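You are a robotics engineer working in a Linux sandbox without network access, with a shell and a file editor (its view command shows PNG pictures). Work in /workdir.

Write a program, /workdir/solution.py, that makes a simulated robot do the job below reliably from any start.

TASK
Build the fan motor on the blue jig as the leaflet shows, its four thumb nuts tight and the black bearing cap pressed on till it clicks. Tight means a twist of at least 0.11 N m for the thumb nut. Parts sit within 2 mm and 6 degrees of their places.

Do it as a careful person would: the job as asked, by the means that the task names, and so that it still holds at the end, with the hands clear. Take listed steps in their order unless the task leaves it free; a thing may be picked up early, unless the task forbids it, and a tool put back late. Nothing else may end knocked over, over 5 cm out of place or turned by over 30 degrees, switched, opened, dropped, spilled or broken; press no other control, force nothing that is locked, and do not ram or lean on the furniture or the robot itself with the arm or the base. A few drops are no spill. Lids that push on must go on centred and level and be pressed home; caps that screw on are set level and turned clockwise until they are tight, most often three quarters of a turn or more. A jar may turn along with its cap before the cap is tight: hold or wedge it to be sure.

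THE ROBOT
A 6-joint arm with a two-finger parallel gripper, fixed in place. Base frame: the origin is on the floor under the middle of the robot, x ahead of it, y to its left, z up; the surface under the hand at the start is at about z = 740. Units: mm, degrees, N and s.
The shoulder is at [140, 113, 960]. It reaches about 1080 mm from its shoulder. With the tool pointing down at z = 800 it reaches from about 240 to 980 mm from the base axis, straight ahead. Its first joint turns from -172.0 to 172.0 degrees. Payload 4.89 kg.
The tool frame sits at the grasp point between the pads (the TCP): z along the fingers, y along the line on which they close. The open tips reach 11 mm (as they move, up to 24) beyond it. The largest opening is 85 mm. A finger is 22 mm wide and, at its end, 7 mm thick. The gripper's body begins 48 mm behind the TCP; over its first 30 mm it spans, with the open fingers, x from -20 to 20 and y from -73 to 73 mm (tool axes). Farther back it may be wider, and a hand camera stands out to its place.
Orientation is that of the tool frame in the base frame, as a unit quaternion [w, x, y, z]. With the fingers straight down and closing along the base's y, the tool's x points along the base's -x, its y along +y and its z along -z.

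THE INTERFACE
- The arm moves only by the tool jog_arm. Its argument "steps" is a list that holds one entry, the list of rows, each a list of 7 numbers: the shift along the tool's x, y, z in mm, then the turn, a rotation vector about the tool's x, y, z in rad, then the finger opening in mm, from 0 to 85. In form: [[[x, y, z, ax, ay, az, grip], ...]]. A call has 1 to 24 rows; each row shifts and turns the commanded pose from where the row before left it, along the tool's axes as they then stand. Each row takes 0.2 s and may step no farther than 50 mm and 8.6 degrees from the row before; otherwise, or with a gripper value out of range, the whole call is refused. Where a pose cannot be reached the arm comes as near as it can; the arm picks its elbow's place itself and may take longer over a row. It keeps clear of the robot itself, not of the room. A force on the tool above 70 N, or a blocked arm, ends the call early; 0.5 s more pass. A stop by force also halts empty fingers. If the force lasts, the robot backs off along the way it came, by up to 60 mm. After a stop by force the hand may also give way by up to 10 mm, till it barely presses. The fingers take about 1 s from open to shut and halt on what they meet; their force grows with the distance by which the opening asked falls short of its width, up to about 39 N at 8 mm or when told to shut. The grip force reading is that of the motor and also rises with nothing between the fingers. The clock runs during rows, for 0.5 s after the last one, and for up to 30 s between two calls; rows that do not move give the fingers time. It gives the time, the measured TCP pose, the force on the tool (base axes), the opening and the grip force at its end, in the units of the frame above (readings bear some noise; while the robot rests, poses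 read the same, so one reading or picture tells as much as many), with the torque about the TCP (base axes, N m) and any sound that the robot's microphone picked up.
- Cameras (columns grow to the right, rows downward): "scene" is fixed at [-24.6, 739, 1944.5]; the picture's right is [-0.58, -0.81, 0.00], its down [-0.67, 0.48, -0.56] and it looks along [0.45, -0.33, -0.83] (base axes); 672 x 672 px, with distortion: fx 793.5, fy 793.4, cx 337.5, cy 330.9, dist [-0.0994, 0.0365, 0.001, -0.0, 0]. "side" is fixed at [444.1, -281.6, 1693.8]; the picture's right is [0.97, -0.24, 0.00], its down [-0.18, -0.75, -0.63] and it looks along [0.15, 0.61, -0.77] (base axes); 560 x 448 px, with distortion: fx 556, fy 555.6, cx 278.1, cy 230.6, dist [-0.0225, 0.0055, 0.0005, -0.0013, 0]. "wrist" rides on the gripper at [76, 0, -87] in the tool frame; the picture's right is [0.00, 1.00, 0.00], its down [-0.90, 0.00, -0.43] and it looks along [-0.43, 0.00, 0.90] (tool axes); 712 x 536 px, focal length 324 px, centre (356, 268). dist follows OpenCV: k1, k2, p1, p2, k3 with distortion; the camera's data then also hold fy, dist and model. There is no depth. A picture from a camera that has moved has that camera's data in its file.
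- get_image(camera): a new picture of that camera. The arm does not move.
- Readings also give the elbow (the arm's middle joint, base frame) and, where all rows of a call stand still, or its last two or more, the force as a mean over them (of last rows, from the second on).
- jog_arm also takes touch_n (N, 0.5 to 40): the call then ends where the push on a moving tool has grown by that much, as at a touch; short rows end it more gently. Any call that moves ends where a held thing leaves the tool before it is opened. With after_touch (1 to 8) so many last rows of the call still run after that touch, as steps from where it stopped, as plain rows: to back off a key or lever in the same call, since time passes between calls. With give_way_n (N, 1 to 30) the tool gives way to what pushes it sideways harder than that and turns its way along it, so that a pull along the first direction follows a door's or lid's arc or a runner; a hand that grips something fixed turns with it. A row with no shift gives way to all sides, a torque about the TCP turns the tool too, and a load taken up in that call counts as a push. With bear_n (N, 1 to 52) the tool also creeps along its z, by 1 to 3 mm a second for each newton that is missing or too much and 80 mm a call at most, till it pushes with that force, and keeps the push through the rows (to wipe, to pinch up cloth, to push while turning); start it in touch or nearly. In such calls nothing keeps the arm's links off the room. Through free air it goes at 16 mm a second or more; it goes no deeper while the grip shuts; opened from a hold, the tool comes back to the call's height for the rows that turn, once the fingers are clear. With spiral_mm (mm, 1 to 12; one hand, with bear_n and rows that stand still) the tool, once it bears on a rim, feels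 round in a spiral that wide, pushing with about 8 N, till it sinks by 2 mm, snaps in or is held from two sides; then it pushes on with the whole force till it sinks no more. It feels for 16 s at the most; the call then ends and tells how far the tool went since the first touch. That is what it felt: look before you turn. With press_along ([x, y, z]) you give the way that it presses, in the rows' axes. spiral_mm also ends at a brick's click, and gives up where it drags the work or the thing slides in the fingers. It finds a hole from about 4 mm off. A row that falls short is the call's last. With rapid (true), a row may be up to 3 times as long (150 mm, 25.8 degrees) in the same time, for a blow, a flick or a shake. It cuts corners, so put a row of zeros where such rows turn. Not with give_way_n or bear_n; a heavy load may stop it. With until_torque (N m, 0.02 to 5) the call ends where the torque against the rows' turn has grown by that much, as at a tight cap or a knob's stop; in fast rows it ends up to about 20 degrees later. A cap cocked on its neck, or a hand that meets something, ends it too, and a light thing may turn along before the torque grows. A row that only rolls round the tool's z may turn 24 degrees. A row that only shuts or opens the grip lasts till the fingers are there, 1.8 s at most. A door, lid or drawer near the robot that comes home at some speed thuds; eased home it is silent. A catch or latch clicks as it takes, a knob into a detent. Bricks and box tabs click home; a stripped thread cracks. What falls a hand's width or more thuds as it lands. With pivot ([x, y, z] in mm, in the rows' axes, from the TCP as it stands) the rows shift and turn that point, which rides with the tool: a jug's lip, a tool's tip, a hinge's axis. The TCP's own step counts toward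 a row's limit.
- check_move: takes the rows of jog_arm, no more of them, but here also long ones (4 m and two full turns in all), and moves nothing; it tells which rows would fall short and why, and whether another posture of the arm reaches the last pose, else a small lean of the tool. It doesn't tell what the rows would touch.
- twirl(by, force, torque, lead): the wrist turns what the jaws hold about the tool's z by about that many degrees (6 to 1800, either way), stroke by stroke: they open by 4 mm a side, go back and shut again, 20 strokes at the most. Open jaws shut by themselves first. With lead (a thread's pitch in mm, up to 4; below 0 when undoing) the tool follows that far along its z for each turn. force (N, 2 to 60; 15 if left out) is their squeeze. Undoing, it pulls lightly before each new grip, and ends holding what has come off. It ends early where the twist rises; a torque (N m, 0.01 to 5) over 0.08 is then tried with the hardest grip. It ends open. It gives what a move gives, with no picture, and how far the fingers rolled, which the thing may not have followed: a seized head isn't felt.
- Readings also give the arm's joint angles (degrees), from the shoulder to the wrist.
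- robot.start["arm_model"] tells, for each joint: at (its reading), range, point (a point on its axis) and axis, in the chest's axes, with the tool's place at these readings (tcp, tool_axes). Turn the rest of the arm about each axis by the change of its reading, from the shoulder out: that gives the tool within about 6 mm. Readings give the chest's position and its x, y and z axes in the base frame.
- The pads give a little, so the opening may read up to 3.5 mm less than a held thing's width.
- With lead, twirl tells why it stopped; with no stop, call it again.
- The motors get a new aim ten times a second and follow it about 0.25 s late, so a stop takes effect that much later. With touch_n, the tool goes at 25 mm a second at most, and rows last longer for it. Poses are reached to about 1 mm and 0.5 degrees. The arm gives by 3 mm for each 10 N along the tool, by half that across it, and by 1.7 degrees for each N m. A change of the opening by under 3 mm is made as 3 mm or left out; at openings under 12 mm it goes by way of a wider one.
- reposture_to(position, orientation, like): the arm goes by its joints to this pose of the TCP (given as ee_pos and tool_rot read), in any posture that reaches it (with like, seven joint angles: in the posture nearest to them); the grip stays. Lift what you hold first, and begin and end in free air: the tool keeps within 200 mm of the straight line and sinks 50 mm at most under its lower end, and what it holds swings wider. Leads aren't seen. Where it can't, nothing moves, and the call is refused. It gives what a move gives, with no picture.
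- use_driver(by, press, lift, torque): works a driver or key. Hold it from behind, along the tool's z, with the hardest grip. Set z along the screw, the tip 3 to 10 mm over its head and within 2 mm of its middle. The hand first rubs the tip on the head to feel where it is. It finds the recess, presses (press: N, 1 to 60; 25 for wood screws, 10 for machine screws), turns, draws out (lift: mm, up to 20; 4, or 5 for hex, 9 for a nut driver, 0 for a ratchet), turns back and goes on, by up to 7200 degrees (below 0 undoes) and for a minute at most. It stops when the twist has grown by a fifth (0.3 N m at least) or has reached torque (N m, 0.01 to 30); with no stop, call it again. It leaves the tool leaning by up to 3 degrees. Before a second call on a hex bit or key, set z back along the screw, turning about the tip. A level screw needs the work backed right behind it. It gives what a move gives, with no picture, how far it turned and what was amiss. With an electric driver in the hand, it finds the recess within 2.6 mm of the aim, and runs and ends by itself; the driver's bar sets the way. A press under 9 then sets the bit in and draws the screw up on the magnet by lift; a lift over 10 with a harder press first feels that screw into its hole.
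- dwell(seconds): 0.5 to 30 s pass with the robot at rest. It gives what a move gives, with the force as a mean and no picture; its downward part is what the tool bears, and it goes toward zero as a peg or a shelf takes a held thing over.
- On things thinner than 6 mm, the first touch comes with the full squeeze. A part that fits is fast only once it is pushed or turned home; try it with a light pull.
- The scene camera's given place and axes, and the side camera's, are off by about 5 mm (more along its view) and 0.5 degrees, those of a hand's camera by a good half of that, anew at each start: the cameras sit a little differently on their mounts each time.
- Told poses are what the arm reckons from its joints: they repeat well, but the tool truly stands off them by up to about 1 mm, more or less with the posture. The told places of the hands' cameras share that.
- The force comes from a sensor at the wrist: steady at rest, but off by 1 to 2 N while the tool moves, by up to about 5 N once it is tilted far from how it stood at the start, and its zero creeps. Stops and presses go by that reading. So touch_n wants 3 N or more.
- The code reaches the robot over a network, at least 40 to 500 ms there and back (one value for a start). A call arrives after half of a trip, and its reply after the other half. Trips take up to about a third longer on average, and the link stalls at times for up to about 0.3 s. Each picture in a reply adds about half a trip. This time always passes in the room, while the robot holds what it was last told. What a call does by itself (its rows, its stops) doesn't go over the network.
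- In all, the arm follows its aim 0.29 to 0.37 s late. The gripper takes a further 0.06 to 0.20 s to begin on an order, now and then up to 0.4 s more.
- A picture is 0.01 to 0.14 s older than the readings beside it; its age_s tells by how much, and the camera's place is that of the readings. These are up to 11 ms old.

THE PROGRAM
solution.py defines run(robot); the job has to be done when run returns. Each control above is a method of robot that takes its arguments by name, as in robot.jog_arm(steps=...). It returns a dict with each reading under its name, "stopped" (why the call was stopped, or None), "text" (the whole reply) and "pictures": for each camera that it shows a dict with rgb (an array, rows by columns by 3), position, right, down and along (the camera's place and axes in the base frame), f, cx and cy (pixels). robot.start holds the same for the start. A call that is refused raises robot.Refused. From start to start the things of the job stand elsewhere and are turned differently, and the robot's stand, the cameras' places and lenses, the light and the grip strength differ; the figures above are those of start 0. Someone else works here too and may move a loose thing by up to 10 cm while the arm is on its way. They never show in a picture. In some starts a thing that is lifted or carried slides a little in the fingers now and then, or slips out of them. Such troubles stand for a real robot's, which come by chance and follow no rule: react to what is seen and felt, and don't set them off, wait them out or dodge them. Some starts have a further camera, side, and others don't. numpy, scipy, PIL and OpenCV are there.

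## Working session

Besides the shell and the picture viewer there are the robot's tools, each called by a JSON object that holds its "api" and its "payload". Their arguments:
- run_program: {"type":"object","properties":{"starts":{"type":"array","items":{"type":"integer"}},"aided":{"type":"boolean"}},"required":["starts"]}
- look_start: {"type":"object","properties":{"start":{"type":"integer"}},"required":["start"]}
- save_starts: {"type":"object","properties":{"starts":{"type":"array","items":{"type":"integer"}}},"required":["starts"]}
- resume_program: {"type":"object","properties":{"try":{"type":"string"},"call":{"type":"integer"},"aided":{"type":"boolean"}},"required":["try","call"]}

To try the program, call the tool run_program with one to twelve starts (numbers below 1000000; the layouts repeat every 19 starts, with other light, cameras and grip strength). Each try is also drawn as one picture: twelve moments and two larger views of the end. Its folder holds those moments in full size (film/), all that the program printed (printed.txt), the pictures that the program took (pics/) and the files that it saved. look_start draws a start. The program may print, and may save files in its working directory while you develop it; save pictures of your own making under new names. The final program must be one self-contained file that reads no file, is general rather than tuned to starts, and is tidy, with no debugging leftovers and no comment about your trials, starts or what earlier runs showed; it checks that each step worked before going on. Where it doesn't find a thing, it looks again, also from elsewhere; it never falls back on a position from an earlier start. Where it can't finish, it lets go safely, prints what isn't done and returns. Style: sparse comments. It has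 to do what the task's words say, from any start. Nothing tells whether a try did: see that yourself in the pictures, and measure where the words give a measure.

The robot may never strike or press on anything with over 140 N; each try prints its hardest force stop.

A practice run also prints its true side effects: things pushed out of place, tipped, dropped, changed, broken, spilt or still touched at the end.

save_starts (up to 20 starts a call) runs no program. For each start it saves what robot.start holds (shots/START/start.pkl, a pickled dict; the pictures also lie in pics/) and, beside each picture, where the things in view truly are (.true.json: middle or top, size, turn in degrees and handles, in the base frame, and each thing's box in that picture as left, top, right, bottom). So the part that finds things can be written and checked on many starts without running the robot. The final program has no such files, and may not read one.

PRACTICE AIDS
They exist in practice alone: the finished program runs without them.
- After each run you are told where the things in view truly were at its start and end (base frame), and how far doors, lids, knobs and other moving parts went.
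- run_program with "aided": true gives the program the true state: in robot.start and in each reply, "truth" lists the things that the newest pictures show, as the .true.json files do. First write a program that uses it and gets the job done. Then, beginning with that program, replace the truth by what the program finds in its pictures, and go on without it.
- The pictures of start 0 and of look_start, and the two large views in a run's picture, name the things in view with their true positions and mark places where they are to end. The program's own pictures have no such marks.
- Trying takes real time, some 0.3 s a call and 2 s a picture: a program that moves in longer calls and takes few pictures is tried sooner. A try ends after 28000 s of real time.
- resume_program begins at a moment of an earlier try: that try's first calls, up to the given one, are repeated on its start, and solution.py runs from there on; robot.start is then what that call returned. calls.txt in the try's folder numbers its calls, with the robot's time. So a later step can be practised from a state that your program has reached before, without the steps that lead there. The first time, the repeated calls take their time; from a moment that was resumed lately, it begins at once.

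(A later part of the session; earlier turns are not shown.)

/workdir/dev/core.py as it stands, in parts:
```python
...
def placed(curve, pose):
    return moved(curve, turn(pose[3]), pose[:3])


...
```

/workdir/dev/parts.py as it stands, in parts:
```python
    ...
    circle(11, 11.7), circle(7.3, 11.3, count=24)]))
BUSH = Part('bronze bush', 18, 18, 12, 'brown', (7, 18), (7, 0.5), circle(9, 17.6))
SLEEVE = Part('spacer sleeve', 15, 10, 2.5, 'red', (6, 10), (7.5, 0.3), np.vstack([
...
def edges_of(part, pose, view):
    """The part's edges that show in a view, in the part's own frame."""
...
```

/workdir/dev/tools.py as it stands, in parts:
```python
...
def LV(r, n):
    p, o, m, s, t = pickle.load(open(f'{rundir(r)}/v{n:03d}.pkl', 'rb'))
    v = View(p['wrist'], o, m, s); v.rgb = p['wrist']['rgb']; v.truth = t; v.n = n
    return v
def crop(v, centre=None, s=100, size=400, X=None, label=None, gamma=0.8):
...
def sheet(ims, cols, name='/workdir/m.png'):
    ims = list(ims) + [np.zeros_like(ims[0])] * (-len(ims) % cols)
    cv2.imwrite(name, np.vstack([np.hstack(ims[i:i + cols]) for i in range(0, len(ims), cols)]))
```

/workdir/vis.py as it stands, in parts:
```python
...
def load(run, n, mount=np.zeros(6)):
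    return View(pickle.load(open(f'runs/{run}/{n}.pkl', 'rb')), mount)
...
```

```bash
cd /workdir; cat dev/job.py; cat dev/harness.py; cat mk.sh; cat dev/tools.py
```

```text
# ---------------------------------------------------------------- the job

class Job:
    def __init__(self, robot):
        self.robot = robot
        self.hand = Hand(robot)
        self.travel = self.hand.position[2]
        self.jig = self.motor = None
        self.done = 0
        self.sights = []
        self.trays = []
        self.loose = []
        self.fixtures = []
        self.held = None
        self.offset, self.held_yaw = np.zeros(3), 0.0

    # ---- getting about

    @property
    def table(self):
        return self.jig[2] - JIG_HEIGHT

    @property
    def motor_top(self):
        fitted = [step.part for step in STEPS[:self.done]]
        return SHAFT_TOP if any(part is ROTOR for part in fitted) else STUD_TOP if fitted else 7.0

    def go(self, target, yaw, high=0.0, stride=45.0):
        """Up, across above everything, and down."""
        hand = self.hand
        for _ in range(5):
            level = max(self.travel, high, target[2])
            path = [target]
            if np.linalg.norm(target[:2] - hand.aim[:2]) > 3:
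                path[:0] = [at(hand.aim, level)] * int(hand.position[2] < level - 3)
                path[-1:-1] = [at(target, level)] * int(target[2] < level - 3)
            stop = hand.move(*path, yaw=yaw, stride=stride)
            if not stop and np.linalg.norm(hand.position - target) < 5:
                return
            log('  go stop', stop[:70], hand.position - target)
            if self.held:
                self.check_hold()
        raise Trouble('the arm could not get to where it had to go')

    def look_at(self, place, z, slant, yaw=0.0):
        """A picture from above, with the camera standing off the place by slant."""
        self.go(at(place[:2] + turn(yaw)[:2, 0] * (MOUNT[0] - slant), z), yaw)
        return self.hand.look()

    # ---- the jig

    def find_jig(self):
        level = NOMINAL_TABLE + JIG_HEIGHT
        for place in self.likely_jig_places(level):
            view = self.look_at(place, level + 190, 45)
            for guess in blue_plates(*view.plan(at(place, level), 250, 1.5), 1.5)[:1]:
                if self.calibrate_on(guess):
                    return
        raise Trouble('the jig was not found')

    def likely_jig_places(self, level):
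        for fresh in (False, True):
            for camera in ('scene', 'side'):
                if camera in self.robot.start['pictures']:
                    source = self.robot.get_image(camera=camera) if fresh else self.robot.start
                    plan = fixed_plan(source['pictures'][camera], level)
                    self.sights += [box.mean(0) for box in green_trays(*plan) if within_reach(box.mean(0))]
                    yield from [pose[:2] for pose in blue_plates(*plan) if within_reach(pose)][:1]
        yield from (np.array([650.0, y]) for y in (0, 250, 500, -250))

    def calibrate_on(self, guess):
        hand = self.hand
        views, guesses, shifts = [], [], []
        for yaw, height, eye in ((0, 190, (-45, 0)), (-100, 80, (20, 45)), (0, 70, (-40, 55)), (0, 70, (-40, -55)),
                                 (100, 80, (20, -45))):
            place = guess[:2] + turn(guess[3])[:2, :2] @ eye + turn(yaw)[:2, 0] * MOUNT[0]
            hand.jog(hand.rows_to(at(place, guess[2] + height), yaw=yaw) + [[0] * 6] * 3)
            views.append(hand.look())
            guess = (blue_plates(*views[-1].plan(guess, 150, 1.0), 1.0) + [guess])[0]
            guesses.append(guess)
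            shifts.append(views[-1].tool + hand.shift - hand.position)
        mount, jig, share = calibrate(views, guesses)
        log('jig', jig, 'mount', mount[:3], np.degrees(mount[3:]), 'share', share, 'shift', np.mean(shifts, 0))
        if share < 0.6 or abs(jig[2] - guess[2]) > 20:
            return False
        hand.mount, hand.shift = mount, np.mean(shifts, 0)
        self.jig = jig - [*hand.shift, 0]
        self.motor = self.jig.copy()
        self.travel = self.jig[2] + 145
        return True

    # ---- finding and taking a part

    def floor_at(self, place):
        on_tray = any(cv2.pointPolygonTest(np.float32(box), tuple(map(float, place[:2])), False) > 0
                      for box in self.trays)
        return self.table + TRAY_FLOOR * on_tray

    def take_stock(self, view):
        """Notes the trays and the loose parts that a view shows."""
        centre = at(view.eye[:2] + [55, 0], self.table + TRAY_FLOOR)
        for box in green_trays(*view.plan(centre + 6 * UP, 200, 2.0), 2.0):
            if cv2.contourArea(np.float32(box)) > 46000:
                self.trays = [old for old in self.trays if np.linalg.norm(old.mean(0) - box.mean(0)) > 150] + [box]
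        kept = [(part, pose) for part, pose in self.loose
                if np.abs(pose[:2] - centre[:2]).max() > 170 or not view.shows(placed(part.outline, pose)[:, :3]).all()]
        seen = [(part, pose) for part, pose in loose_parts(view, centre, 190)
                if np.linalg.norm(pose[:2] - self.motor[:2]) > 50]
        self.loose = seen + [(part, pose) for part, pose in kept
                             if all(np.linalg.norm(pose[:2] - other[:2]) > 12 for _, other in seen)]
        log('  stock', [(part.name.split()[-1][:4], *pose[:2].round().astype(int).tolist()) for part, pose in seen])

    def search_places(self):
        around = [self.jig[:2] + [x, y] for y in (0, -200, 200, -400, 400) for x in (-20, -170)]
        places = []
        for place in [box.mean(0) for box in self.trays] + self.sights + around:
            if within_reach(place) and all(np.linalg.norm(place - other) > 70 for other in places):
                places.append(place)
        return places

    def locate(self, part):
        """Finds a loose part of this kind and measures it from straight above."""
        for place in [None] + self.search_places():
            if place is not None:
                self.hand.grip = 85
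                self.take_stock(self.look_at(place, self.travel + 35, 55))
            for _ in range(3):
                known = [pose for kind, pose in self.loose if kind is part]
                if not known:
                    break
                guess = min(known, key=lambda pose: np.linalg.norm(pose[:2] - self.motor[:2]))
                view = self.look_at(guess, self.travel + (20 if part is ROTOR else 0), 15)
                pose, score = spot(view, part, np.array([*guess[:2], self.floor_at(guess), guess[3]]), 5)
                log(part.name, 'above', pose, score, self.truth_of(part, pose))
                self.loose = [item for item in self.loose if item[1] is not guess]
                if score > 0.42 and has_colour(view, part, pose):
                    return pose
                self.take_stock(view)
        raise Trouble(f'no {part.name} was found')

    def obstacles(self):
        rims = [line(at(box[i], self.table + 12), at(box[i - 1], self.table + 12), 80)[:, :3]
                for box in self.trays for i in range(4)]
        jig = placed(JIG_OUTLINE, self.jig)[:, :3]
        motor = placed(rectangle(35, 35, min(self.motor_top, 78), 0), self.motor)[:, :3]
        return np.vstack([jig, motor, *rims, *self.fixtures, *(bulk(*item) for item in self.loose)])

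    def pick(self, part, pose, yaw, opening):
        """Grips the part at a pose. Tells whether it is held."""
        hand = self.hand
        hand.grip = opening
        self.go(at(pose, pose[2] + tip_reach(opening) + (part.hold + 12 if part is ROTOR else part.height + 6)), yaw)
        stop = hand.move(at(pose, pose[2] + part.hold + tip_reach(part.width)), yaw=yaw, touch_n=6)
        seen, score = spot(hand.look(), part, pose, 3)
        log('  down', yaw, opening, seen - pose, score, stop[:40])
        if stop or score < 0.25:
            return False
        hand.set_grip(FELT_GRIP if part is FELT else 0)
        view = hand.look()
        seen, score = spot(view, part, np.array([*view.tool[:2], pose[2], yaw]), 2)
        log('  gripped', hand.opening, hand.reading['grasp_force'], view.tool_axes.T @ (seen[:3] - view.tool), score)
        if not self.grips(part) or score < 0.25:
            hand.set_grip(opening)
            return False
        self.held = part
        self.offset = view.tool_axes.T @ (seen[:3] - view.tool)
        self.held_yaw = wrap(seen[3] - yaw_of(view.tool_axes), 90) if is_square(part) else 0.0
        if part is ROTOR:
            self.fixtures.append(placed(circle(17, 18), pose)[:, :3])
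        return True

    def grips(self, part):
        return -3.5 < self.hand.opening - part.width < 2.5

    def check_hold(self):
        """Looks whether the part is still held, and how far it has slid in the fingers."""
        part, view = self.held, self.hand.look()
        pose = np.array([*(view.tool + view.tool_axes @ self.offset), yaw_of(view.tool_axes) + self.held_yaw])
        rise, score = sound(view, part, pose, -min(part.height, 50), 4)
        log('  in hand', rise, score, self.hand.opening, self.hand.reading['grasp_force'], self.truth_of(part))
        if not self.grips(part) or (part is FELT and not (score > 0.2 and has_colour(view, part, pose + [0, 0, rise, 0]))):
            raise Lost()
        if abs(rise) > 0.8 and score > 0.25:
            self.offset[2] -= rise
        return view

    # ---- fitting a part

    def place_of(self, step):
        return self.motor[:2] + turn(self.motor[3])[:2, :2] @ step.place

    def over(self, xy, level, yaw):
        """Where the tool stands when the held part's foot is at a level above the jig."""
        return at(xy, self.jig[2] + level) - pointing_down(yaw) @ self.offset

    def survey(self, step):
        """With the part in the hand, looks straight down on the motor."""
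        for _ in range(3):
            z = max(self.travel, self.jig[2] + self.motor_top + 16 + self.offset[2])
            self.go(at(self.motor[:2] + turn(self.motor[3])[:2, 0] * 72, z), self.motor[3])
            view = self.check_hold()
            if step.base:
                base, level = step.base
                pose, score = spot(view, base, np.array([*self.motor[:2], self.jig[2] + level, self.motor[3]]), 3)
            else:
                pose, score = fit_pose([view], JIG_OUTLINE, self.jig, [0, 1, 3], (3, 2))
            log('  motor', pose - self.jig, score)
            if score > 0.35:
                self.motor[[0, 1, 3]] = pose[[0, 1, 3]]
                return view
            for jig in blue_plates(*view.plan(self.jig, 200, 1.0), 1.0)[:1]:
                self.jig = fit_pose([view], JIG_OUTLINE, jig, [0, 1, 3], (8, 5, 3, 2))[0]
                self.motor = self.jig.copy()
        raise Trouble('the motor was not seen on the jig')

    def shaft_tip(self, view):
        shifts = square_grid(2, 0.25)
        tip = placed(np.vstack([circle(3.75, SHAFT_TOP - 1.3), circle(2.5, SHAFT_TOP, count=16)]), self.motor)
        scores = view.match(tip, shifts) - 0.06 * np.linalg.norm(shifts, axis=1)
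        log('  shaft', shifts[scores.argmax()], scores.max())
        return self.motor[:2] + shifts[scores.argmax(), :2]

    def lower(self, step, level, yaw, first):
        """Lowers the part from above first to a level at its place. Tells whether it got there."""
        hand = self.hand
        start, goal = self.over(first, step.entry + 7, yaw), self.over(self.place_of(step), level, yaw)
        self.go(start, yaw, self.jig[2] + self.motor_top + 12 + self.offset[2], 30)
        hand.trim(start)
        for _ in range(3):
            stop = hand.move(goal - 2.5 * UP, yaw=yaw, touch_n=5)
            log('  lowered', hand.position - goal, hand.force, stop[:50])
            if not self.grips(step.part):
                raise Lost()
            if 'left the tool' not in stop:
                break
        short = hand.position[2] - goal[2]
        if 1.5 < short < STUD_TOP + 4 - level and step.part is not FELT:
            hand.jog([[0] * 6] * 3, bear_n=6, spiral_mm=2)
            log('  spiral', hand.position - goal, hand.force, (hand.reading['stopped'] or '')[:60])
            short = hand.position[2] - goal[2]
        return short < (3 if step.part is CAP else 1.5)

    def put(self, step):
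        """Sets the held part in its place and fastens it."""
        hand, part = self.hand, step.part
        for attempt in range(5):
            view = self.survey(step)
            yaw = self.motor[3] - self.held_yaw
            first = self.shaft_tip(view) if step.entry == SHAFT_TOP else self.place_of(step)
            first = first + turn(130 * attempt)[:2, 0] * 0.7 * (attempt > 1)
            hand.heard = ''
            if part is NUT:
                square = self.motor[3] + 45 * np.sign(np.prod(step.place))
                if self.lower(step, NUT_START, square + STROKE / 2, first):
                    return self.tighten(step, square)
            elif self.lower(step, step.seat, yaw, first):
                return self.press_cap() if part is CAP else True
        raise Trouble(f'the {part.name} would not go into its place')

    def tighten(self, step, square):
        """Runs the nut down in strokes that keep the finger links clear of the shaft, then tightens it by feel."""
        hand = self.hand
        grip_place = at(self.place_of(step), self.jig[2] + 65 + tip_reach(NUT.width))
        hand.jog(rolling(STROKE, 0))
        self.held = None
        for _ in range(20):
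            hand.set_grip(25)
            hand.jog(hand.rows_to(grip_place))
            for _ in range(14):
                back = rolling(hand.yaw - square - STROKE / 2, 25)
                stop = hand.jog(back + rolling(STROKE, 0) + (rolling(-STROKE, 25) + rolling(STROKE, 0)) * 2,
                                until_torque=0.1)
                log('   strokes', hand.position - grip_place, hand.yaw - square, hand.opening, stop[:50])
                if stop or not self.grips(NUT):
                    break
            if not self.grips(NUT):
                return False
            if 'torque' in stop and self.twist_tight(square):
                return True
        return False

    def twist_tight(self, square):
        hand = self.hand
        for _ in range(30):
            if hand.yaw < square - STROKE / 2 + 5:
                hand.set_grip(25)
                hand.jog(rolling(hand.yaw - square - STROKE / 2, 25) + [[0] * 7])
            twist = hand.reading['wrist_torque'][2]
            hand.jog(rolling(np.clip((TIGHT + 0.03 - twist) * 100, 4, 12), 0))
            log('   twist', hand.yaw - square, hand.reading['wrist_torque'][2], hand.opening, hand.heard)
            if hand.reading['wrist_torque'][2] >= TIGHT:
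                return True
        return False

    def press_cap(self):
        hand = self.hand
        for force in (18, 30):
            hand.move(hand.aim - 12 * UP, stride=2, touch_n=force)
            log('   pressed', hand.position[2] - self.over(self.motor, 57, 0)[2], hand.force, hand.heard)
            if re.search('snap|click', hand.heard):
                return True
        return False

    def let_go(self, part):
        hand = self.hand
        self.held = None
        hand.set_grip(max(part.width + 6, hand.opening))
        hand.move(at(hand.aim, max(self.travel, hand.aim[2])), stride=30)

    def is_seated(self, step):
        self.hand.grip = 85
        view = self.look_at(self.place_of(step), self.travel, 125, self.motor[3])
        goal = np.array([*self.place_of(step), self.jig[2] + step.seat, self.motor[3]])
        pose, score = spot(view, step.part, goal, 2)
        log('  seated', pose - goal, score, np.array(tint(view, step.part, pose)), self.truth_of(step.part, goal))
        return score > 0.3 and np.linalg.norm(pose[:2] - goal[:2]) < 3 and has_colour(view, step.part, pose)

    def install(self, step):
        part = step.part
        for _ in range(6):
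            pose = self.locate(part)
            if not self.pick(part, pose, *best_grasp(part, pose, self.obstacles())):
                self.take_stock(self.look_at(pose, self.travel + 35, 55))
                continue
            try:
                fastened = self.put(step)
            except Lost:
                log('  LOST', self.hand.position, self.hand.heard)
                fastened = part is not NUT and part is not CAP
            self.let_go(part)
            if self.is_seated(step) and fastened:
                return
            raise Trouble('DEV STOP')
        raise Trouble(f'the {part.name} could not be fitted')


import pickle, os, traceback
np.set_printoptions(precision=2, suppress=True, linewidth=250)
LOG = open('log.txt', 'w')
def log(*a):
    print(*[round(float(x), 2) if isinstance(x, (float, np.floating)) else x for x in a], file=LOG, flush=True)

class Counting:
    def __init__(self, robot, n=0):
        self._r = robot; self.n = n; self.start = robot.start; self.Refused = robot.Refused; self.truth = robot.start.get('truth'); self.pics = 0
    def __getattr__(self, k):
        f = getattr(self._r, k)
        def g(**kw):
            r = f(**kw); self.n += 1
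            if r.get('truth') is not None: self.truth = r['truth']
            with open('calls.log', 'a') as o:
                s = {a: (np.array(b).round(2).tolist() if a == 'steps' else b) for a, b in kw.items()}
                o.write(f"#{self.n} {k} {s}\n   " + r['text'].replace('\n', ' | ') + '\n')
            if 'heard' in r['text']: log('  HEARD', self.n, re.findall('heard: (.*)', r['text']))
            if k == 'get_image':
                pickle.dump((r['pictures'], JOB.hand.opening, JOB.hand.mount, JOB.hand.shift, r.get('truth')), open(f'v{self.n:03d}.pkl', 'wb'))
                LOG.write(f'<{self.n}>')
            return r
        return g

def truth_of(self, part, near=None):
    c = [t for t in self.robot.truth or [] if t['name'] == part.name]
    if not c: return ''
    near = self.hand.position if near is None else near
    t = min(c, key=lambda t: np.linalg.norm(np.subtract(t['centre'], near[:3])))
    return f"[true {t['centre'][:2]} foot {t['foot_top_z'][0] - self.jig[2]:.1f} yaw {t['yaw']} tilt {t['tilt']}]"
Job.truth_of = truth_of

class Pick(pickle.Pickler):
    def persistent_id(self, o): return o.name if isinstance(o, Part) else None
class Unpick(pickle.Unpickler):
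    def persistent_load(self, n): return [p for p in PARTS if p.name == n][0]

def run(robot):
    global JOB
    robot = Counting(robot)
    job = JOB = Job(robot)
    def save(i):
        with open(f'state{i}.pkl', 'wb') as f:
            Pick(f).dump((robot.n, {k: v for k, v in job.__dict__.items() if k not in ('robot', 'hand')}, {k: v for k, v in job.hand.__dict__.items() if k != 'robot'}))
        log(f'--- step {i} call {robot.n} t {job.hand.reading["t"]}')
    try:
        if RESUME:
            robot.n, js, hs = Unpick(open(f'/workdir/runs/{RESUME[0]}/state{RESUME[1]}.pkl', 'rb')).load()
            job.__dict__.update(js); job.hand.__dict__.update(hs)
        else:
            job.find_jig()
        while True:
            save(job.done)
            if job.done in (len(STEPS), STOP): break
            job.install(STEPS[job.done]); job.done += 1
        EXTRA(job)
        print('OK', job.done)
    except Exception as e:
        log(traceback.format_exc()); print('FAIL', job.done, repr(e))
        job.hand.look()
        for c in robot.start['pictures'] if not RESUME else ['scene']: robot.get_image(camera=c)
#!/bin/bash
# usage: mk.sh RESUME STOP [extra.py]
cd /workdir
{ cat dev/core.py dev/parts.py dev/job.py dev/harness.py; echo "RESUME = $1"; echo "STOP = $2"; if [ -n "$3" ]; then cat $3; else echo "def EXTRA(job): pass"; fi; } > solution.py
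python3 -c "import ast;ast.parse(open('solution.py').read())"
import pickle, glob, re, sys, os
exec(open('/workdir/dev/core.py').read()); exec(open('/workdir/dev/parts.py').read())
np.set_printoptions(precision=2, suppress=True, linewidth=200)
def rundir(r): return glob.glob(f'/workdir/runs/{int(r):03d}_*')[0] if str(r).isdigit() else '/workdir/runs/' + r.replace('s', '_start')
def nums(r): return sorted(int(re.findall(r'v(\d+)\.pkl', f)[0]) for f in glob.glob(rundir(r) + '/v*.pkl'))
def LV(r, n):
    p, o, m, s, t = pickle.load(open(f'{rundir(r)}/v{n:03d}.pkl', 'rb'))
    v = View(p['wrist'], o, m, s); v.rgb = p['wrist']['rgb']; v.truth = t; v.n = n
    return v
def crop(v, centre=None, s=100, size=400, X=None, label=None, gamma=0.8):
    if centre is None: centre = v.tool + v.tool_axes @ [0, 0, 25]
    u = v.project(np.array(centre, float)[:3]).astype(int) if len(centre) > 2 else np.array(centre); k = size / (2 * s)
    u = np.clip(u, 0, [712, 536])
    im = cv2.copyMakeBorder(v.rgb[:, :, ::-1], 400, 400, 400, 400, 0)
    im = cv2.resize(im[u[1] + 400 - s:u[1] + 400 + s, u[0] + 400 - s:u[0] + 400 + s], (size, size), interpolation=cv2.INTER_CUBIC)
    im = (255 * (im / 255.) ** gamma).astype(np.uint8)
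    if X is not None:
        for q, ok in zip(v.project(X[:, :3]), v.shows(X[:, :3])):
            q = (q - u + s + 0.5) * k - 0.5
            cv2.circle(im, (int(q[0] * 16), int(q[1] * 16)), 14, (255, 0, 255) if ok else (255, 255, 0), -1, cv2.LINE_AA, 4)
    cv2.putText(im, str(v.n if label is None else label), (4, 16), 0, 0.55, (0, 255, 255), 1)
    return im
def sheet(ims, cols, name='/workdir/m.png'):
    ims = list(ims) + [np.zeros_like(ims[0])] * (-len(ims) % cols)
    cv2.imwrite(name, np.vstack([np.hstack(ims[i:i + cols]) for i in range(0, len(ims), cols)]))
```

```bash
cd /workdir; sed -n 25,50p runs/019_start5/calls.log | cut -c1-900; cat > t10.py <<'E'
exec(open('dev/tools.py').read())
ims=[]
for r,n in (('019s10',64),('019s11',63),('019s12',62)):
    v=LV(r,n)
    t=[t for t in v.truth if t['name']=='bronze bush']
    t=min(t,key=lambda t:abs(t['centre'][0]-670)+abs(t['centre'][1]-260)*0.1-t['foot_top_z'][0])
    pose=np.array([*t['centre'][:2],t['foot_top_z'][0],0])
    ims.append(crop(v,pose[:3]+[0,0,10],50,400))
    ims.append(crop(v,pose[:3]+[0,0,10],50,400,X=placed(edges_of(BUSH,pose,v),pose)))
sheet(ims[0::2]+ims[1::2],3)
E
python3 t10.py
```

```text
#13 jog_arm {'steps': [[[0.01, -0.01, -33.42, -0.0, -0.0, -0.0, 85.0], [-0.0, -0.0, -33.42, -0.0, -0.0, -0.0, 85.0], [-0.0, 0.0, -33.42, -0.0, -0.0, 0.0, 85.0], [20.09, 5.19, 0.0, -0.0, 0.0, 0.13, 85.0], [20.61, 2.45, 0.0, 0.0, 0.0, 0.13, 85.0], [20.75, -0.32, 0.0, 0.0, 0.0, 0.13, 85.0], [20.52, -3.1, 0.0, 0.0, 0.0, 0.13, 85.0], [19.92, -5.82, 0.0, 0.0, -0.0, 0.13, 85.0], [18.96, -8.43, 0.0, 0.0, -0.0, 0.13, 85.0], [17.66, -10.89, 0.0, 0.0, 0.0, 0.13, 85.0], [16.05, -13.16, 0.0, 0.0, -0.0, 0.13, 85.0], [14.14, -15.19, 0.0, 0.0, 0.0, 0.13, 85.0], [11.98, -16.94, 0.0, 0.0, -0.0, 0.13, 85.0], [9.61, -18.39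, 0.0, -0.0, 0.0, 0.13, 85.0], [7.06, -19.51, 0.0, 0.0, -0.0, 0.13, 85.0], [4.39, -20.28, 0.0, -0.0, 0.0, 0.13, 85.0]]]}
   t: 26.3 | ee_pos: [807.8, 72.4, 937.7] | tool_rot: [0.001, -0.001, 1.0, 0.003] | force: [0.0, 0.3, 0.0] | wrist_torque: [-0.05, 0.01, 0.0] | gripper_width: 85.2 | grasp_force: 0.0 | joint angles: [-4.8, 38.3, 0.0, 68.6, 107.0, 89.7, -5.0] | elbow: [323.0, -14.8, 1293.0] | joints allow a turn about the tool's z of: [180.0, -170.0] | chest position: [-0.0, -0.1, 960.0] | chest axes: [[1.0, -0.0001, 0.0], [0.0001, 1.0, 0.0001], [0.0, -0.0001, 1.0]]
#14 get_image {'camera': 'wrist'}
   taken
#15 jog_arm {'steps': [[[0.59, 44.68, 0.04, 0.0, 0.0, 0.0, 85.0], [0.59, 44.68, -0.01, 0.0, 0.0, 0.0, 85.0], [0.59, 44.68, -0.01, 0.0, 0.0, 0.0, 85.0], [0.59, 44.68, -0.01, 0.0, 0.0, 0.0, 85.0], [0.6, 44.68, -0.01, 0.0, 0.0, 0.0, 85.0], [0.6, 44.68, -0.01, -0.0, 0.0, 0.0, 85.0], [0.6, 44.68, -0.01, -0.0, -0.0, 0.0, 85.0], [0.6, 44.68, -0.01, 0.0, 0.0, 0.0, 85.0], [0.6, 44.68, -0.01, -0.0, 0.0, 0.0, 85.0], [0.6, 44.68, -0.01, -0.0, 0.0, 0.0, 85.0], [0.6, 44.68, -0.01, 0.0, 0.0, 0.0, 85.0]]]}
   t: 31.6 | ee_pos: [800.6, 507.7, 937.4] | tool_rot: [0.002, -0.002, 1.0, 0.001] | force: [0.2, -0.5, 0.1] | wrist_torque: [0.06, 0.04, -0.01] | gripper_width: 85.2 | grasp_force: 0.0 | joint angles: [25.8, 73.6, 0.0, 1.7, 75.5, 90.0, 25.6] | elbow: [424.0, 184.0, 1080.1] | out of reach, approached as far as the arm can: row 10 (row 10: joint 3 at its end (1 is at the shoulder); short by 12.0 mm and 0.0 degrees) | joints allow a turn about the tool's z of: [150.0, -200.0] | chest position: [-0.0, 0.1, 960.0] | chest axes: [[1.0, 0.0001, 0.0], [-0.0001, 1.0, 0.0], [0.0, 0.0, 1.0]]
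#16 jog_arm {'steps': [[[-0.52, 28.03, -0.24, 0.0, 0.0, 0.0, 85.0], [-0.47, 28.04, -0.3, 0.0, -0.0, 0.0, 85.0]]]}
   t: 32.6 | ee_pos: [799.7, 510.1, 937.0] | tool_rot: [0.002, -0.002, 1.0, 0.002] | force: [0.3, 0.3, 0.7] | wrist_torque: [-0.04, 0.02, 0.0] | gripper_width: 85.2 | grasp_force: 0.2 | joint angles: [26.0, 73.9, 0.0, 1.2, 75.4, 89.9, 25.8] | elbow: [424.0, 184.9, 1078.0] | out of reach, approached as far as the arm can: row 1 (row 1: joint 3 at its end (1 is at the shoulder); short by 25.0 mm and 0.0 degrees) | joints allow a turn about the tool's z of: [150.0, -200.0] | chest position: [-0.0, -0.0, 960.0] | chest axes: [[1.0, 0.0, 0.0], [0.0, 1.0, 0.0], [0.0, 0.0, 1.0]]
#17 jog_arm {'steps': [[[-0.97, 26.83, -0.39, 0.0, 0.0, 0.0, 85.0], [-0.91, 26.83, -0.5, 0.0, 0.0, 0.0, 85.0]]]}
   t: 33.7 | ee_pos: [799.2, 512.1, 937.0] | tool_rot: [0.003, -0.002, 1.0, 0.003] | force: [0.4, -0.1, 0.1] | wrist_torque: [0.01, 0.03, -0.01] | gripper_width: 85.2 | grasp_force: 0.0 | joint angles: [26.1, 73.9, 0.0, 1.2, 75.6, 89.9, 25.9] | elbow: [423.9, 185.9, 1077.9] | out of reach, approached as far as the arm can: row 1 (row 1: joint 3 at its end (1 is at the shoulder); short by 24.0 mm and 0.0 degrees) | joints allow a turn about the tool's z of: [140.0, -200.0] | chest position: [-0.0, -0.0, 960.0] | chest axes: [[1.0, 0.0, 0.0], [0.0, 1.0, 0.0], [0.0, 0.0, 1.0]]
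#18 jog_arm {'steps': [[[-1.22, 25.83, -0.34, 0.01, 0.01, 0.0, 85.0], [-1.16, 25.83, -0.5, 0.0, 0.0, 0.0, 85.0]]]}
   t: 34.7 | ee_pos: [798.4, 515.0, 936.8] | tool_rot: [0.004, -0.002, 1.0, 0.003] | force: [-0.1, 0.0, 0.0] | wrist_torque: [-0.01, -0.04, 0.0] | gripper_width: 85.2 | grasp_force: 0.1 | joint angles: [26.3, 74.0, 0.0, 1.2, 75.8, 89.9, 26.1] | elbow: [423.0, 187.0, 1077.3] | out of reach, approached as far as the arm can: row 1 (row 1: joint 3 at its end (1 is at the shoulder); short by 23.0 mm and 1.0 degrees) | joints allow a turn about the tool's z of: [140.0, -200.0] | chest position: [-0.0, -0.0, 960.0] | chest axes: [[1.0, 0.0, 0.0], [0.0, 1.0, 0.0], [0.0, 0.0, 1.0]]
#19 jog_arm {'steps': [[[-1.61, 24.38, -0.44, 0.01, 0.01, 0.0, 85.0], [-1.56, 24.38, -0.6, -0.0, 0.0, 0.0, 85.0]]]}
   t: 35.7 | ee_pos: [797.4, 517.9, 936.6] | tool_rot: [0.006, -0.002, 1.0, 0.004] | force: [0.3, 0.0, 0.1] | wrist_torque: [0.0, 0.02, -0.01] | gripper_width: 85.2 | grasp_force: 0.1 | joint angles: [26.5, 74.0, 0.0, 1.2, 76.0, 89.9, 26.3] | elbow: [423.1, 188.0, 1077.1] | out of reach, approached as far as the arm can: row 1 (row 1: joint 3 at its end (1 is at the shoulder); short by 22.0 mm and 1.0 degrees) | joints allow a turn about the tool's z of: [140.0, -200.0] | chest position: [-0.0, -0.0, 960.0] | chest axes: [[1.0, 0.0, 0.0], [0.0, 1.0, 0.0], [0.0, 0.0, 1.0]]
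#20 get_image {'camera': 'wrist'}
   taken
#21 get_image {'camera': 'scene'}
   taken
#22 get_image {'camera': 'wrist'}
   taken
#23 get_image {'camera': 'side'}
   taken
```

View /workdir/m.png

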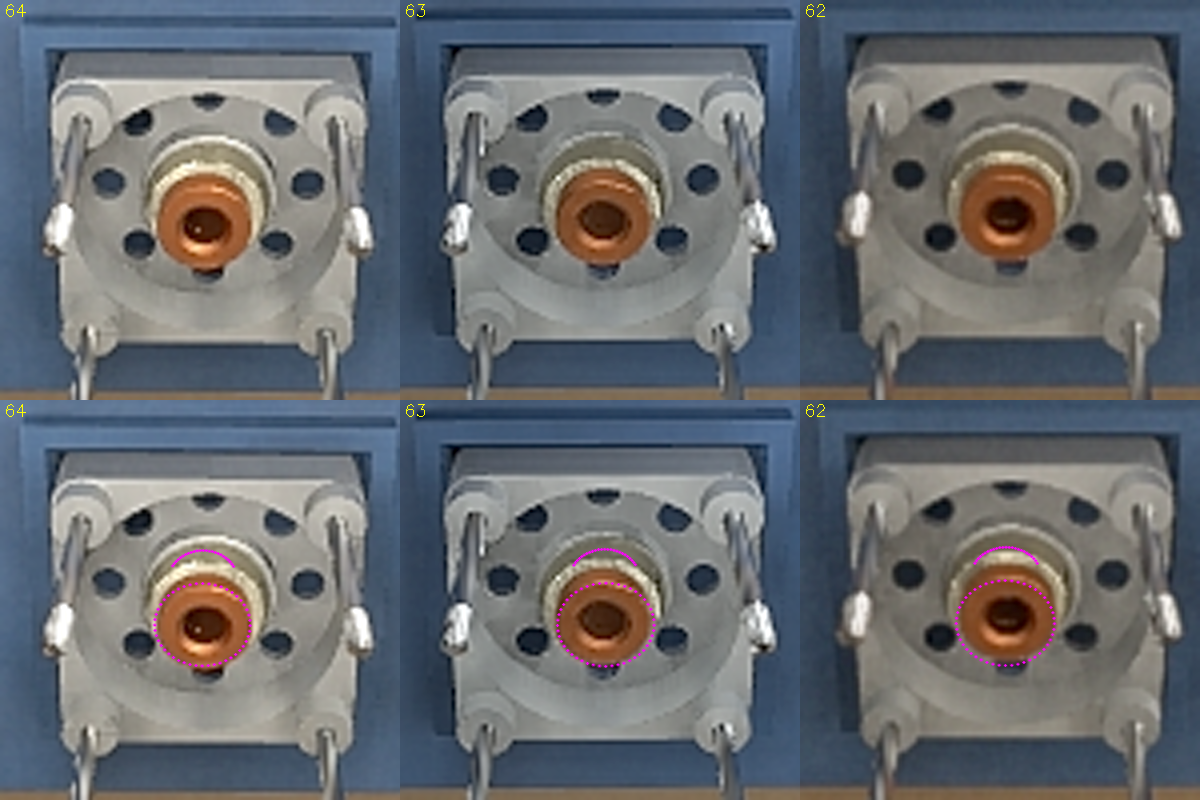

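```bash
cd /workdir; ls shots; cat > t11.py <<'E'
import pickle,json,glob,numpy as np
np.set_printoptions(precision=1,suppress=True,linewidth=200)
for s in sorted(int(x.split('/')[-1]) for x in glob.glob('shots/*')):
    st=pickle.load(open(f'shots/{s}/start.pkl','rb'))
    if s in(0,5): print(st['arm_model'])
    T={}
    for f in glob.glob(f'shots/{s}/**/*scene*.true.json',recursive=True)+glob.glob(f'shots/{s}/**/*side*.true.json',recursive=True):
        j=json.load(open(f)); j=j if isinstance(j,list) else j.get('things',j)
        for t in j:
            T[(t['name'],tuple(t['centre']))]=t
    am=st['arm_model']
    far=sorted(((round(np.hypot(*c[:2])),n,c[:2]) for n,c in T if any(k in n for k in('shield','stator','ring','bush','nut','rotor','cap','sleeve'))),reverse=True)[:2]
    print(s,far,[c[:2] for n,c in T if 'jig' in n])
E
python3 t11.py
```

```text
0
1
10
11
12
13
14
15
16
17
18
2
3
4
5
6
7
8
9
{'at': [-35.23, 13.54, 0.0, 95.64, 109.22, 90.06, -35.24], 'range': [[-170.0, 170.0], [-95.0, 112.0], [0.0, 0.0], [2.0, 164.0], [-66.0, 273.0], [-170.0, 170.0], [-175.0, 175.0]], 'point': [[60.0, 0.0, 0.0], [139.6, 112.7, 0.0], [139.6, 112.7, 0.0], [145.3, -51.7, 413.2], [447.8, -265.3, 284.4], [521.0, -161.5, 284.4], [602.7, -219.4, 184.5]], 'axis': [[0.0, 0.0, 1.0], [0.5769, 0.8168, 0.0], [0.0, 0.0, 0.0], [0.5769, 0.8168, 0.0], [-0.5769, -0.8168, 0.0], [-0.8168, 0.5769, -0.0008], [0.0, -0.0014, -1.0]], 'slides': [False, False, False, False, False, False, False], 'tcp': [602.7, -219.5, 42.4], 'tool_axes': [[-1.0, -0.0001, 0.0], [-0.0001, 1.0, -0.0014], [0.0, -0.0014, -1.0]]}
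0 [(948, 'front end shield', (685.0, 656.0)), (890, 'felt oil ring', (558.0, 693.0))] [(670.0, 365.0)]
1 [(926, 'front end shield', (743.0, 552.0)), (868, 'wound stator', (738.0, 456.0))] [(720.0, 265.0)]
2 [(882, 'front end shield', (683.0, 558.0)), (833, 'wound stator', (693.0, 462.0))] [(670.0, 265.0)]
3 [(863, 'front end shield', (694.0, 513.0)), (803, 'wound stator', (686.0, 417.0))] [(670.0, 215.0)]
4 [(1020, 'front end shield', (838.0, 582.0)), (956, 'felt oil ring', (716.0, 634.0))] [(820.0, 315.0)]
{'at': [-35.59, -7.33, 0.0, 113.15, 105.87, 90.03, -35.6], 'range': [[-170.0, 170.0], [-95.0, 112.0], [0.0, 0.0], [2.0, 164.0], [-66.0, 273.0], [-170.0, 170.0], [-175.0, 175.0]], 'point': [[60.0, 0.0, 0.0], [140.3, 112.2, 0.0], [140.3, 112.2, 0.0], [20.0, 37.3, 421.5], [326.7, -182.2, 314.7], [400.6, -79.0, 314.7], [481.9, -137.3, 214.8]], 'axis': [[0.0, 0.0, 1.0], [0.582, 0.8132, 0.0], [0.0, 0.0, 0.0], [0.582, 0.8132, 0.0], [-0.582, -0.8132, 0.0], [-0.8132, 0.582, -0.0009], [0.0004, -0.0009, -1.0]], 'slides': [False, False, False, False, False, False, False], 'tcp': [482.0, -137.4, 72.7], 'tool_axes': [[-1.0, -0.0002, -0.0004], [-0.0002, 1.0, -0.0009], [0.0004, -0.0009, -1.0]]}
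5 [(1034, 'front end shield', (831.0, 615.0)), (985, 'wound stator', (837.0, 519.0))] [(820.0, 315.0)]
6 [(897, 'front end shield', (745.0, 500.0)), (842, 'wound stator', (739.0, 404.0))] [(720.0, 215.0)]
7 [(980, 'front end shield', (833.0, 516.0)), (945, 'wound stator', (846.0, 421.0))] [(820.0, 215.0)]
8 [(1004, 'front end shield', (842.0, 547.0)), (948, 'wound stator', (833.0, 452.0))] [(820.0, 265.0)]
9 [(911, 'front end shield', (793.0, 448.0)), (870, 'wound stator', (796.0, 352.0))] [(770.0, 165.0)]
10 [(928, 'front end shield', (689.0, 621.0)), (875, 'wound stator', (699.0, 526.0))] [(670.0, 315.0)]
11 [(858, 'front end shield', (676.0, 529.0)), (803, 'wound stator', (676.0, 433.0))] [(670.0, 215.0)]
12 [(890, 'front end shield', (680.0, 574.0)), (829, 'wound stator', (677.0, 478.0))] [(670.0, 265.0)]
13 [(1025, 'front end shield', (831.0, 600.0)), (980, 'wound stator', (840.0, 504.0))] [(820.0, 315.0)]
14 [(1022, 'front end shield', (824.0, 604.0)), (962, 'wound stator', (817.0, 508.0))] [(820.0, 315.0)]
15 [(967, 'front end shield', (828.0, 499.0)), (910, 'wound stator', (815.0, 404.0))] [(820.0, 215.0)]
16 [(887, 'front end shield', (679.0, 570.0)), (822, 'wound stator', (672.0, 474.0))] [(670.0, 265.0)]
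17 [(820, 'front end shield', (636.0, 517.0)), (756, 'wound stator', (627.0, 422.0))] [(620.0, 215.0)]
18 [(959, 'front end shield', (790.0, 543.0)), (893, 'wound stator', (773.0, 448.0))] [(770.0, 265.0)]
```

```bash
cd /workdir; ls runs/016_start1 | head -20 | tr '\n' ' '; grep -n "trim" -A6 runs/016_start1/*.py | head -60; cat > t11.py <<'E'
import pickle,json,glob,numpy as np
for s in sorted(int(x.split('/')[-1]) for x in glob.glob('shots/*')):
    T={}
    for f in glob.glob(f'shots/{s}/**/*.true.json',recursive=True):
        j=json.load(open(f)); j=j if isinstance(j,list) else j.get('things',j)
        for t in j: T[(t['name'],tuple(t['centre']))]=t
    far=sorted(((round(np.hypot(c[0]-60,c[1])),n.split()[0],t['yaw']) for (n,c),t in T.items() if any(k in n for k in('shield','stator','ring'))),reverse=True)
    print(s,far)
print({n:(c,t.get('size')) for (n,c),t in T.items()})
E
python3 t11.py
```

```text
calls.log calls.txt film film.png pics printed.txt solution.py state10.pkl state11.pkl state12.pkl state13.pkl state14.pkl state15.pkl state8.pkl state9.pkl v158.pkl v161.pkl v163.pkl v167.pkl v286.pkl 372:    def trim(self, target):
373-        """Takes out what the first joint's steps leave sideways, by a slight swing at the wrist."""
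374-        arm = turn(self.reading['joint angles'][0])
375-        miss = (target - self.position) @ arm[:, 1]
376-        if 0.3 < abs(miss) < 1.5:
377-            self.jog([[*(self.aim_axes.T @ arm[:, 1] * miss), *(self.aim_axes.T @ arm[:, 0] * miss / WRIST_LEVER)]])
378-
--
561:        hand.trim(target)
562-        log('  at entry', hand.position - target, hand.yaw - yaw)
563-        for _ in range(3):
564-            stop = hand.shift_by((self.over(xy, seat - 2, yaw)[2] - hand.aim[2]) * UP, touch_n=5)
565-            log('  lowered', hand.position - self.over(xy, seat, yaw), hand.force, (stop or '')[:50])
566-            if hand.position[2] - self.over(xy, seat, yaw)[2] < 1.5:
567-                return
0 [(906, 'front', -95.0), (853, 'felt', -95.0), (836, 'felt', -95.0), (833, 'wound', -95.0), (764, 'rear', -95.0), (649, 'bearing', -90.0)]
1 [(878, 'front', -93.0), (817, 'wound', -93.0), (804, 'felt', -93.0), (799, 'felt', -93.0), (733, 'rear', -93.0), (697, 'bearing', -90.0)]
2 [(836, 'front', -84.0), (784, 'wound', -84.0), (753, 'felt', -84.0), (751, 'felt', -84.0), (692, 'rear', -84.0), (647, 'bearing', -90.0)]
3 [(816, 'front', -95.0), (752, 'wound', -95.0), (745, 'felt', -95.0), (738, 'felt', -95.0), (671, 'rear', -95.0), (653, 'bearing', -90.0)]
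4 [(972, 'front', -102.0), (912, 'felt', -102.0), (901, 'wound', -102.0), (899, 'felt', -102.0), (829, 'rear', -102.0), (796, 'bearing', -90.0)]
5 [(986, 'front', -86.0), (934, 'wound', -86.0), (903, 'felt', -86.0), (899, 'felt', -86.0), (844, 'rear', -86.0), (796, 'bearing', -90.0)]
6 [(848, 'front', -93.0), (790, 'wound', -93.0), (770, 'felt', -93.0), (767, 'felt', -93.0), (706, 'bearing', -89.0), (704, 'rear', -93.0)]
7 [(929, 'front', -82.0), (892, 'wound', -82.0), (842, 'felt', -82.0), (827, 'felt', -82.0), (801, 'bearing', -90.0), (791, 'rear', -82.0)]
8 [(954, 'front', -95.0), (895, 'wound', -95.0), (877, 'felt', -95.0), (874, 'felt', -95.0), (811, 'rear', -95.0), (797, 'bearing', -90.0)]
9 [(859, 'front', -88.0), (816, 'wound', -88.0), (773, 'felt', -88.0), (762, 'felt', -88.0), (759, 'bearing', -90.0), (718, 'rear', -88.0)]
10 [(884, 'front', -84.0), (828, 'wound', -84.0), (803, 'felt', -84.0), (802, 'felt', -84.0), (739, 'rear', -84.0), (646, 'bearing', -90.0)]
11 [(812, 'front', -90.0), (753, 'wound', -90.0), (736, 'felt', -90.0), (732, 'felt', -90.0), (667, 'rear', -90.0), (653, 'bearing', -90.0)]
12 [(845, 'front', -92.0), (780, 'wound', -92.0), (776, 'felt', -92.0), (767, 'felt', -92.0), (700, 'rear', -92.0), (647, 'bearing', -90.0)]
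13 [(977, 'front', -85.0), (929, 'wound', -85.0), (892, 'felt', -85.0), (886, 'felt', -85.0), (834, 'rear', -85.0), (796, 'bearing', -90.0)]
14 [(974, 'front', -94.0), (912, 'wound', -94.0), (900, 'felt', -94.0), (895, 'felt', -94.0), (829, 'rear', -94.0), (796, 'bearing', -90.0)]
15 [(916, 'front', -98.0), (856, 'wound', -98.0), (840, 'felt', -98.0), (837, 'felt', -98.0), (801, 'bearing', -90.0), (772, 'rear', -98.0)]
16 [(841, 'front', -95.0), (779, 'felt', -95.0), (774, 'wound', -95.0), (767, 'felt', -95.0), (698, 'rear', -95.0), (647, 'bearing', -90.0)]
17 [(774, 'front', -95.0), (712, 'felt', -95.0), (707, 'wound', -95.0), (699, 'felt', -95.0), (630, 'rear', -95.0), (603, 'bearing', -90.0)]
18 [(910, 'front', -101.0), (846, 'felt', -101.0), (842, 'wound', -101.0), (835, 'felt', -101.0), (766, 'rear', -101.0), (747, 'bearing', -88.0)]
{'motor jig': ((770.0, 265.0, 752.0), [150.0, 110.0, 24.0]), 'rear end shield': ((667.0, 468.0, 776.0), [58.0, 58.0, 65.0]), 'wound stator': ((773.0, 448.0, 762.0), [58.0, 58.0, 36.0]), 'rotor': ((804.0, 18.0, 798.0), [35.0, 35.0, 108.0]), 'spacer sleeve': ((802.0, 79.0, 749.0), [15.0, 15.0, 10.0]), 'front end shield': ((790.0, 543.0, 754.0), [58.0, 58.0, 21.0]), 'felt oil ring': ((701.0, 535.0, 750.0), [22.0, 22.0, 12.0]), 'bronze bush': ((738.0, 15.0, 753.0), [18.0, 18.0, 18.0]), 'bearing cap': ((806.0, -44.0, 754.0), [32.0, 32.0, 21.0]), 'thumb nut': ((740.0, -47.0, 751.0), [19.0, 18.0, 14.0])}
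```

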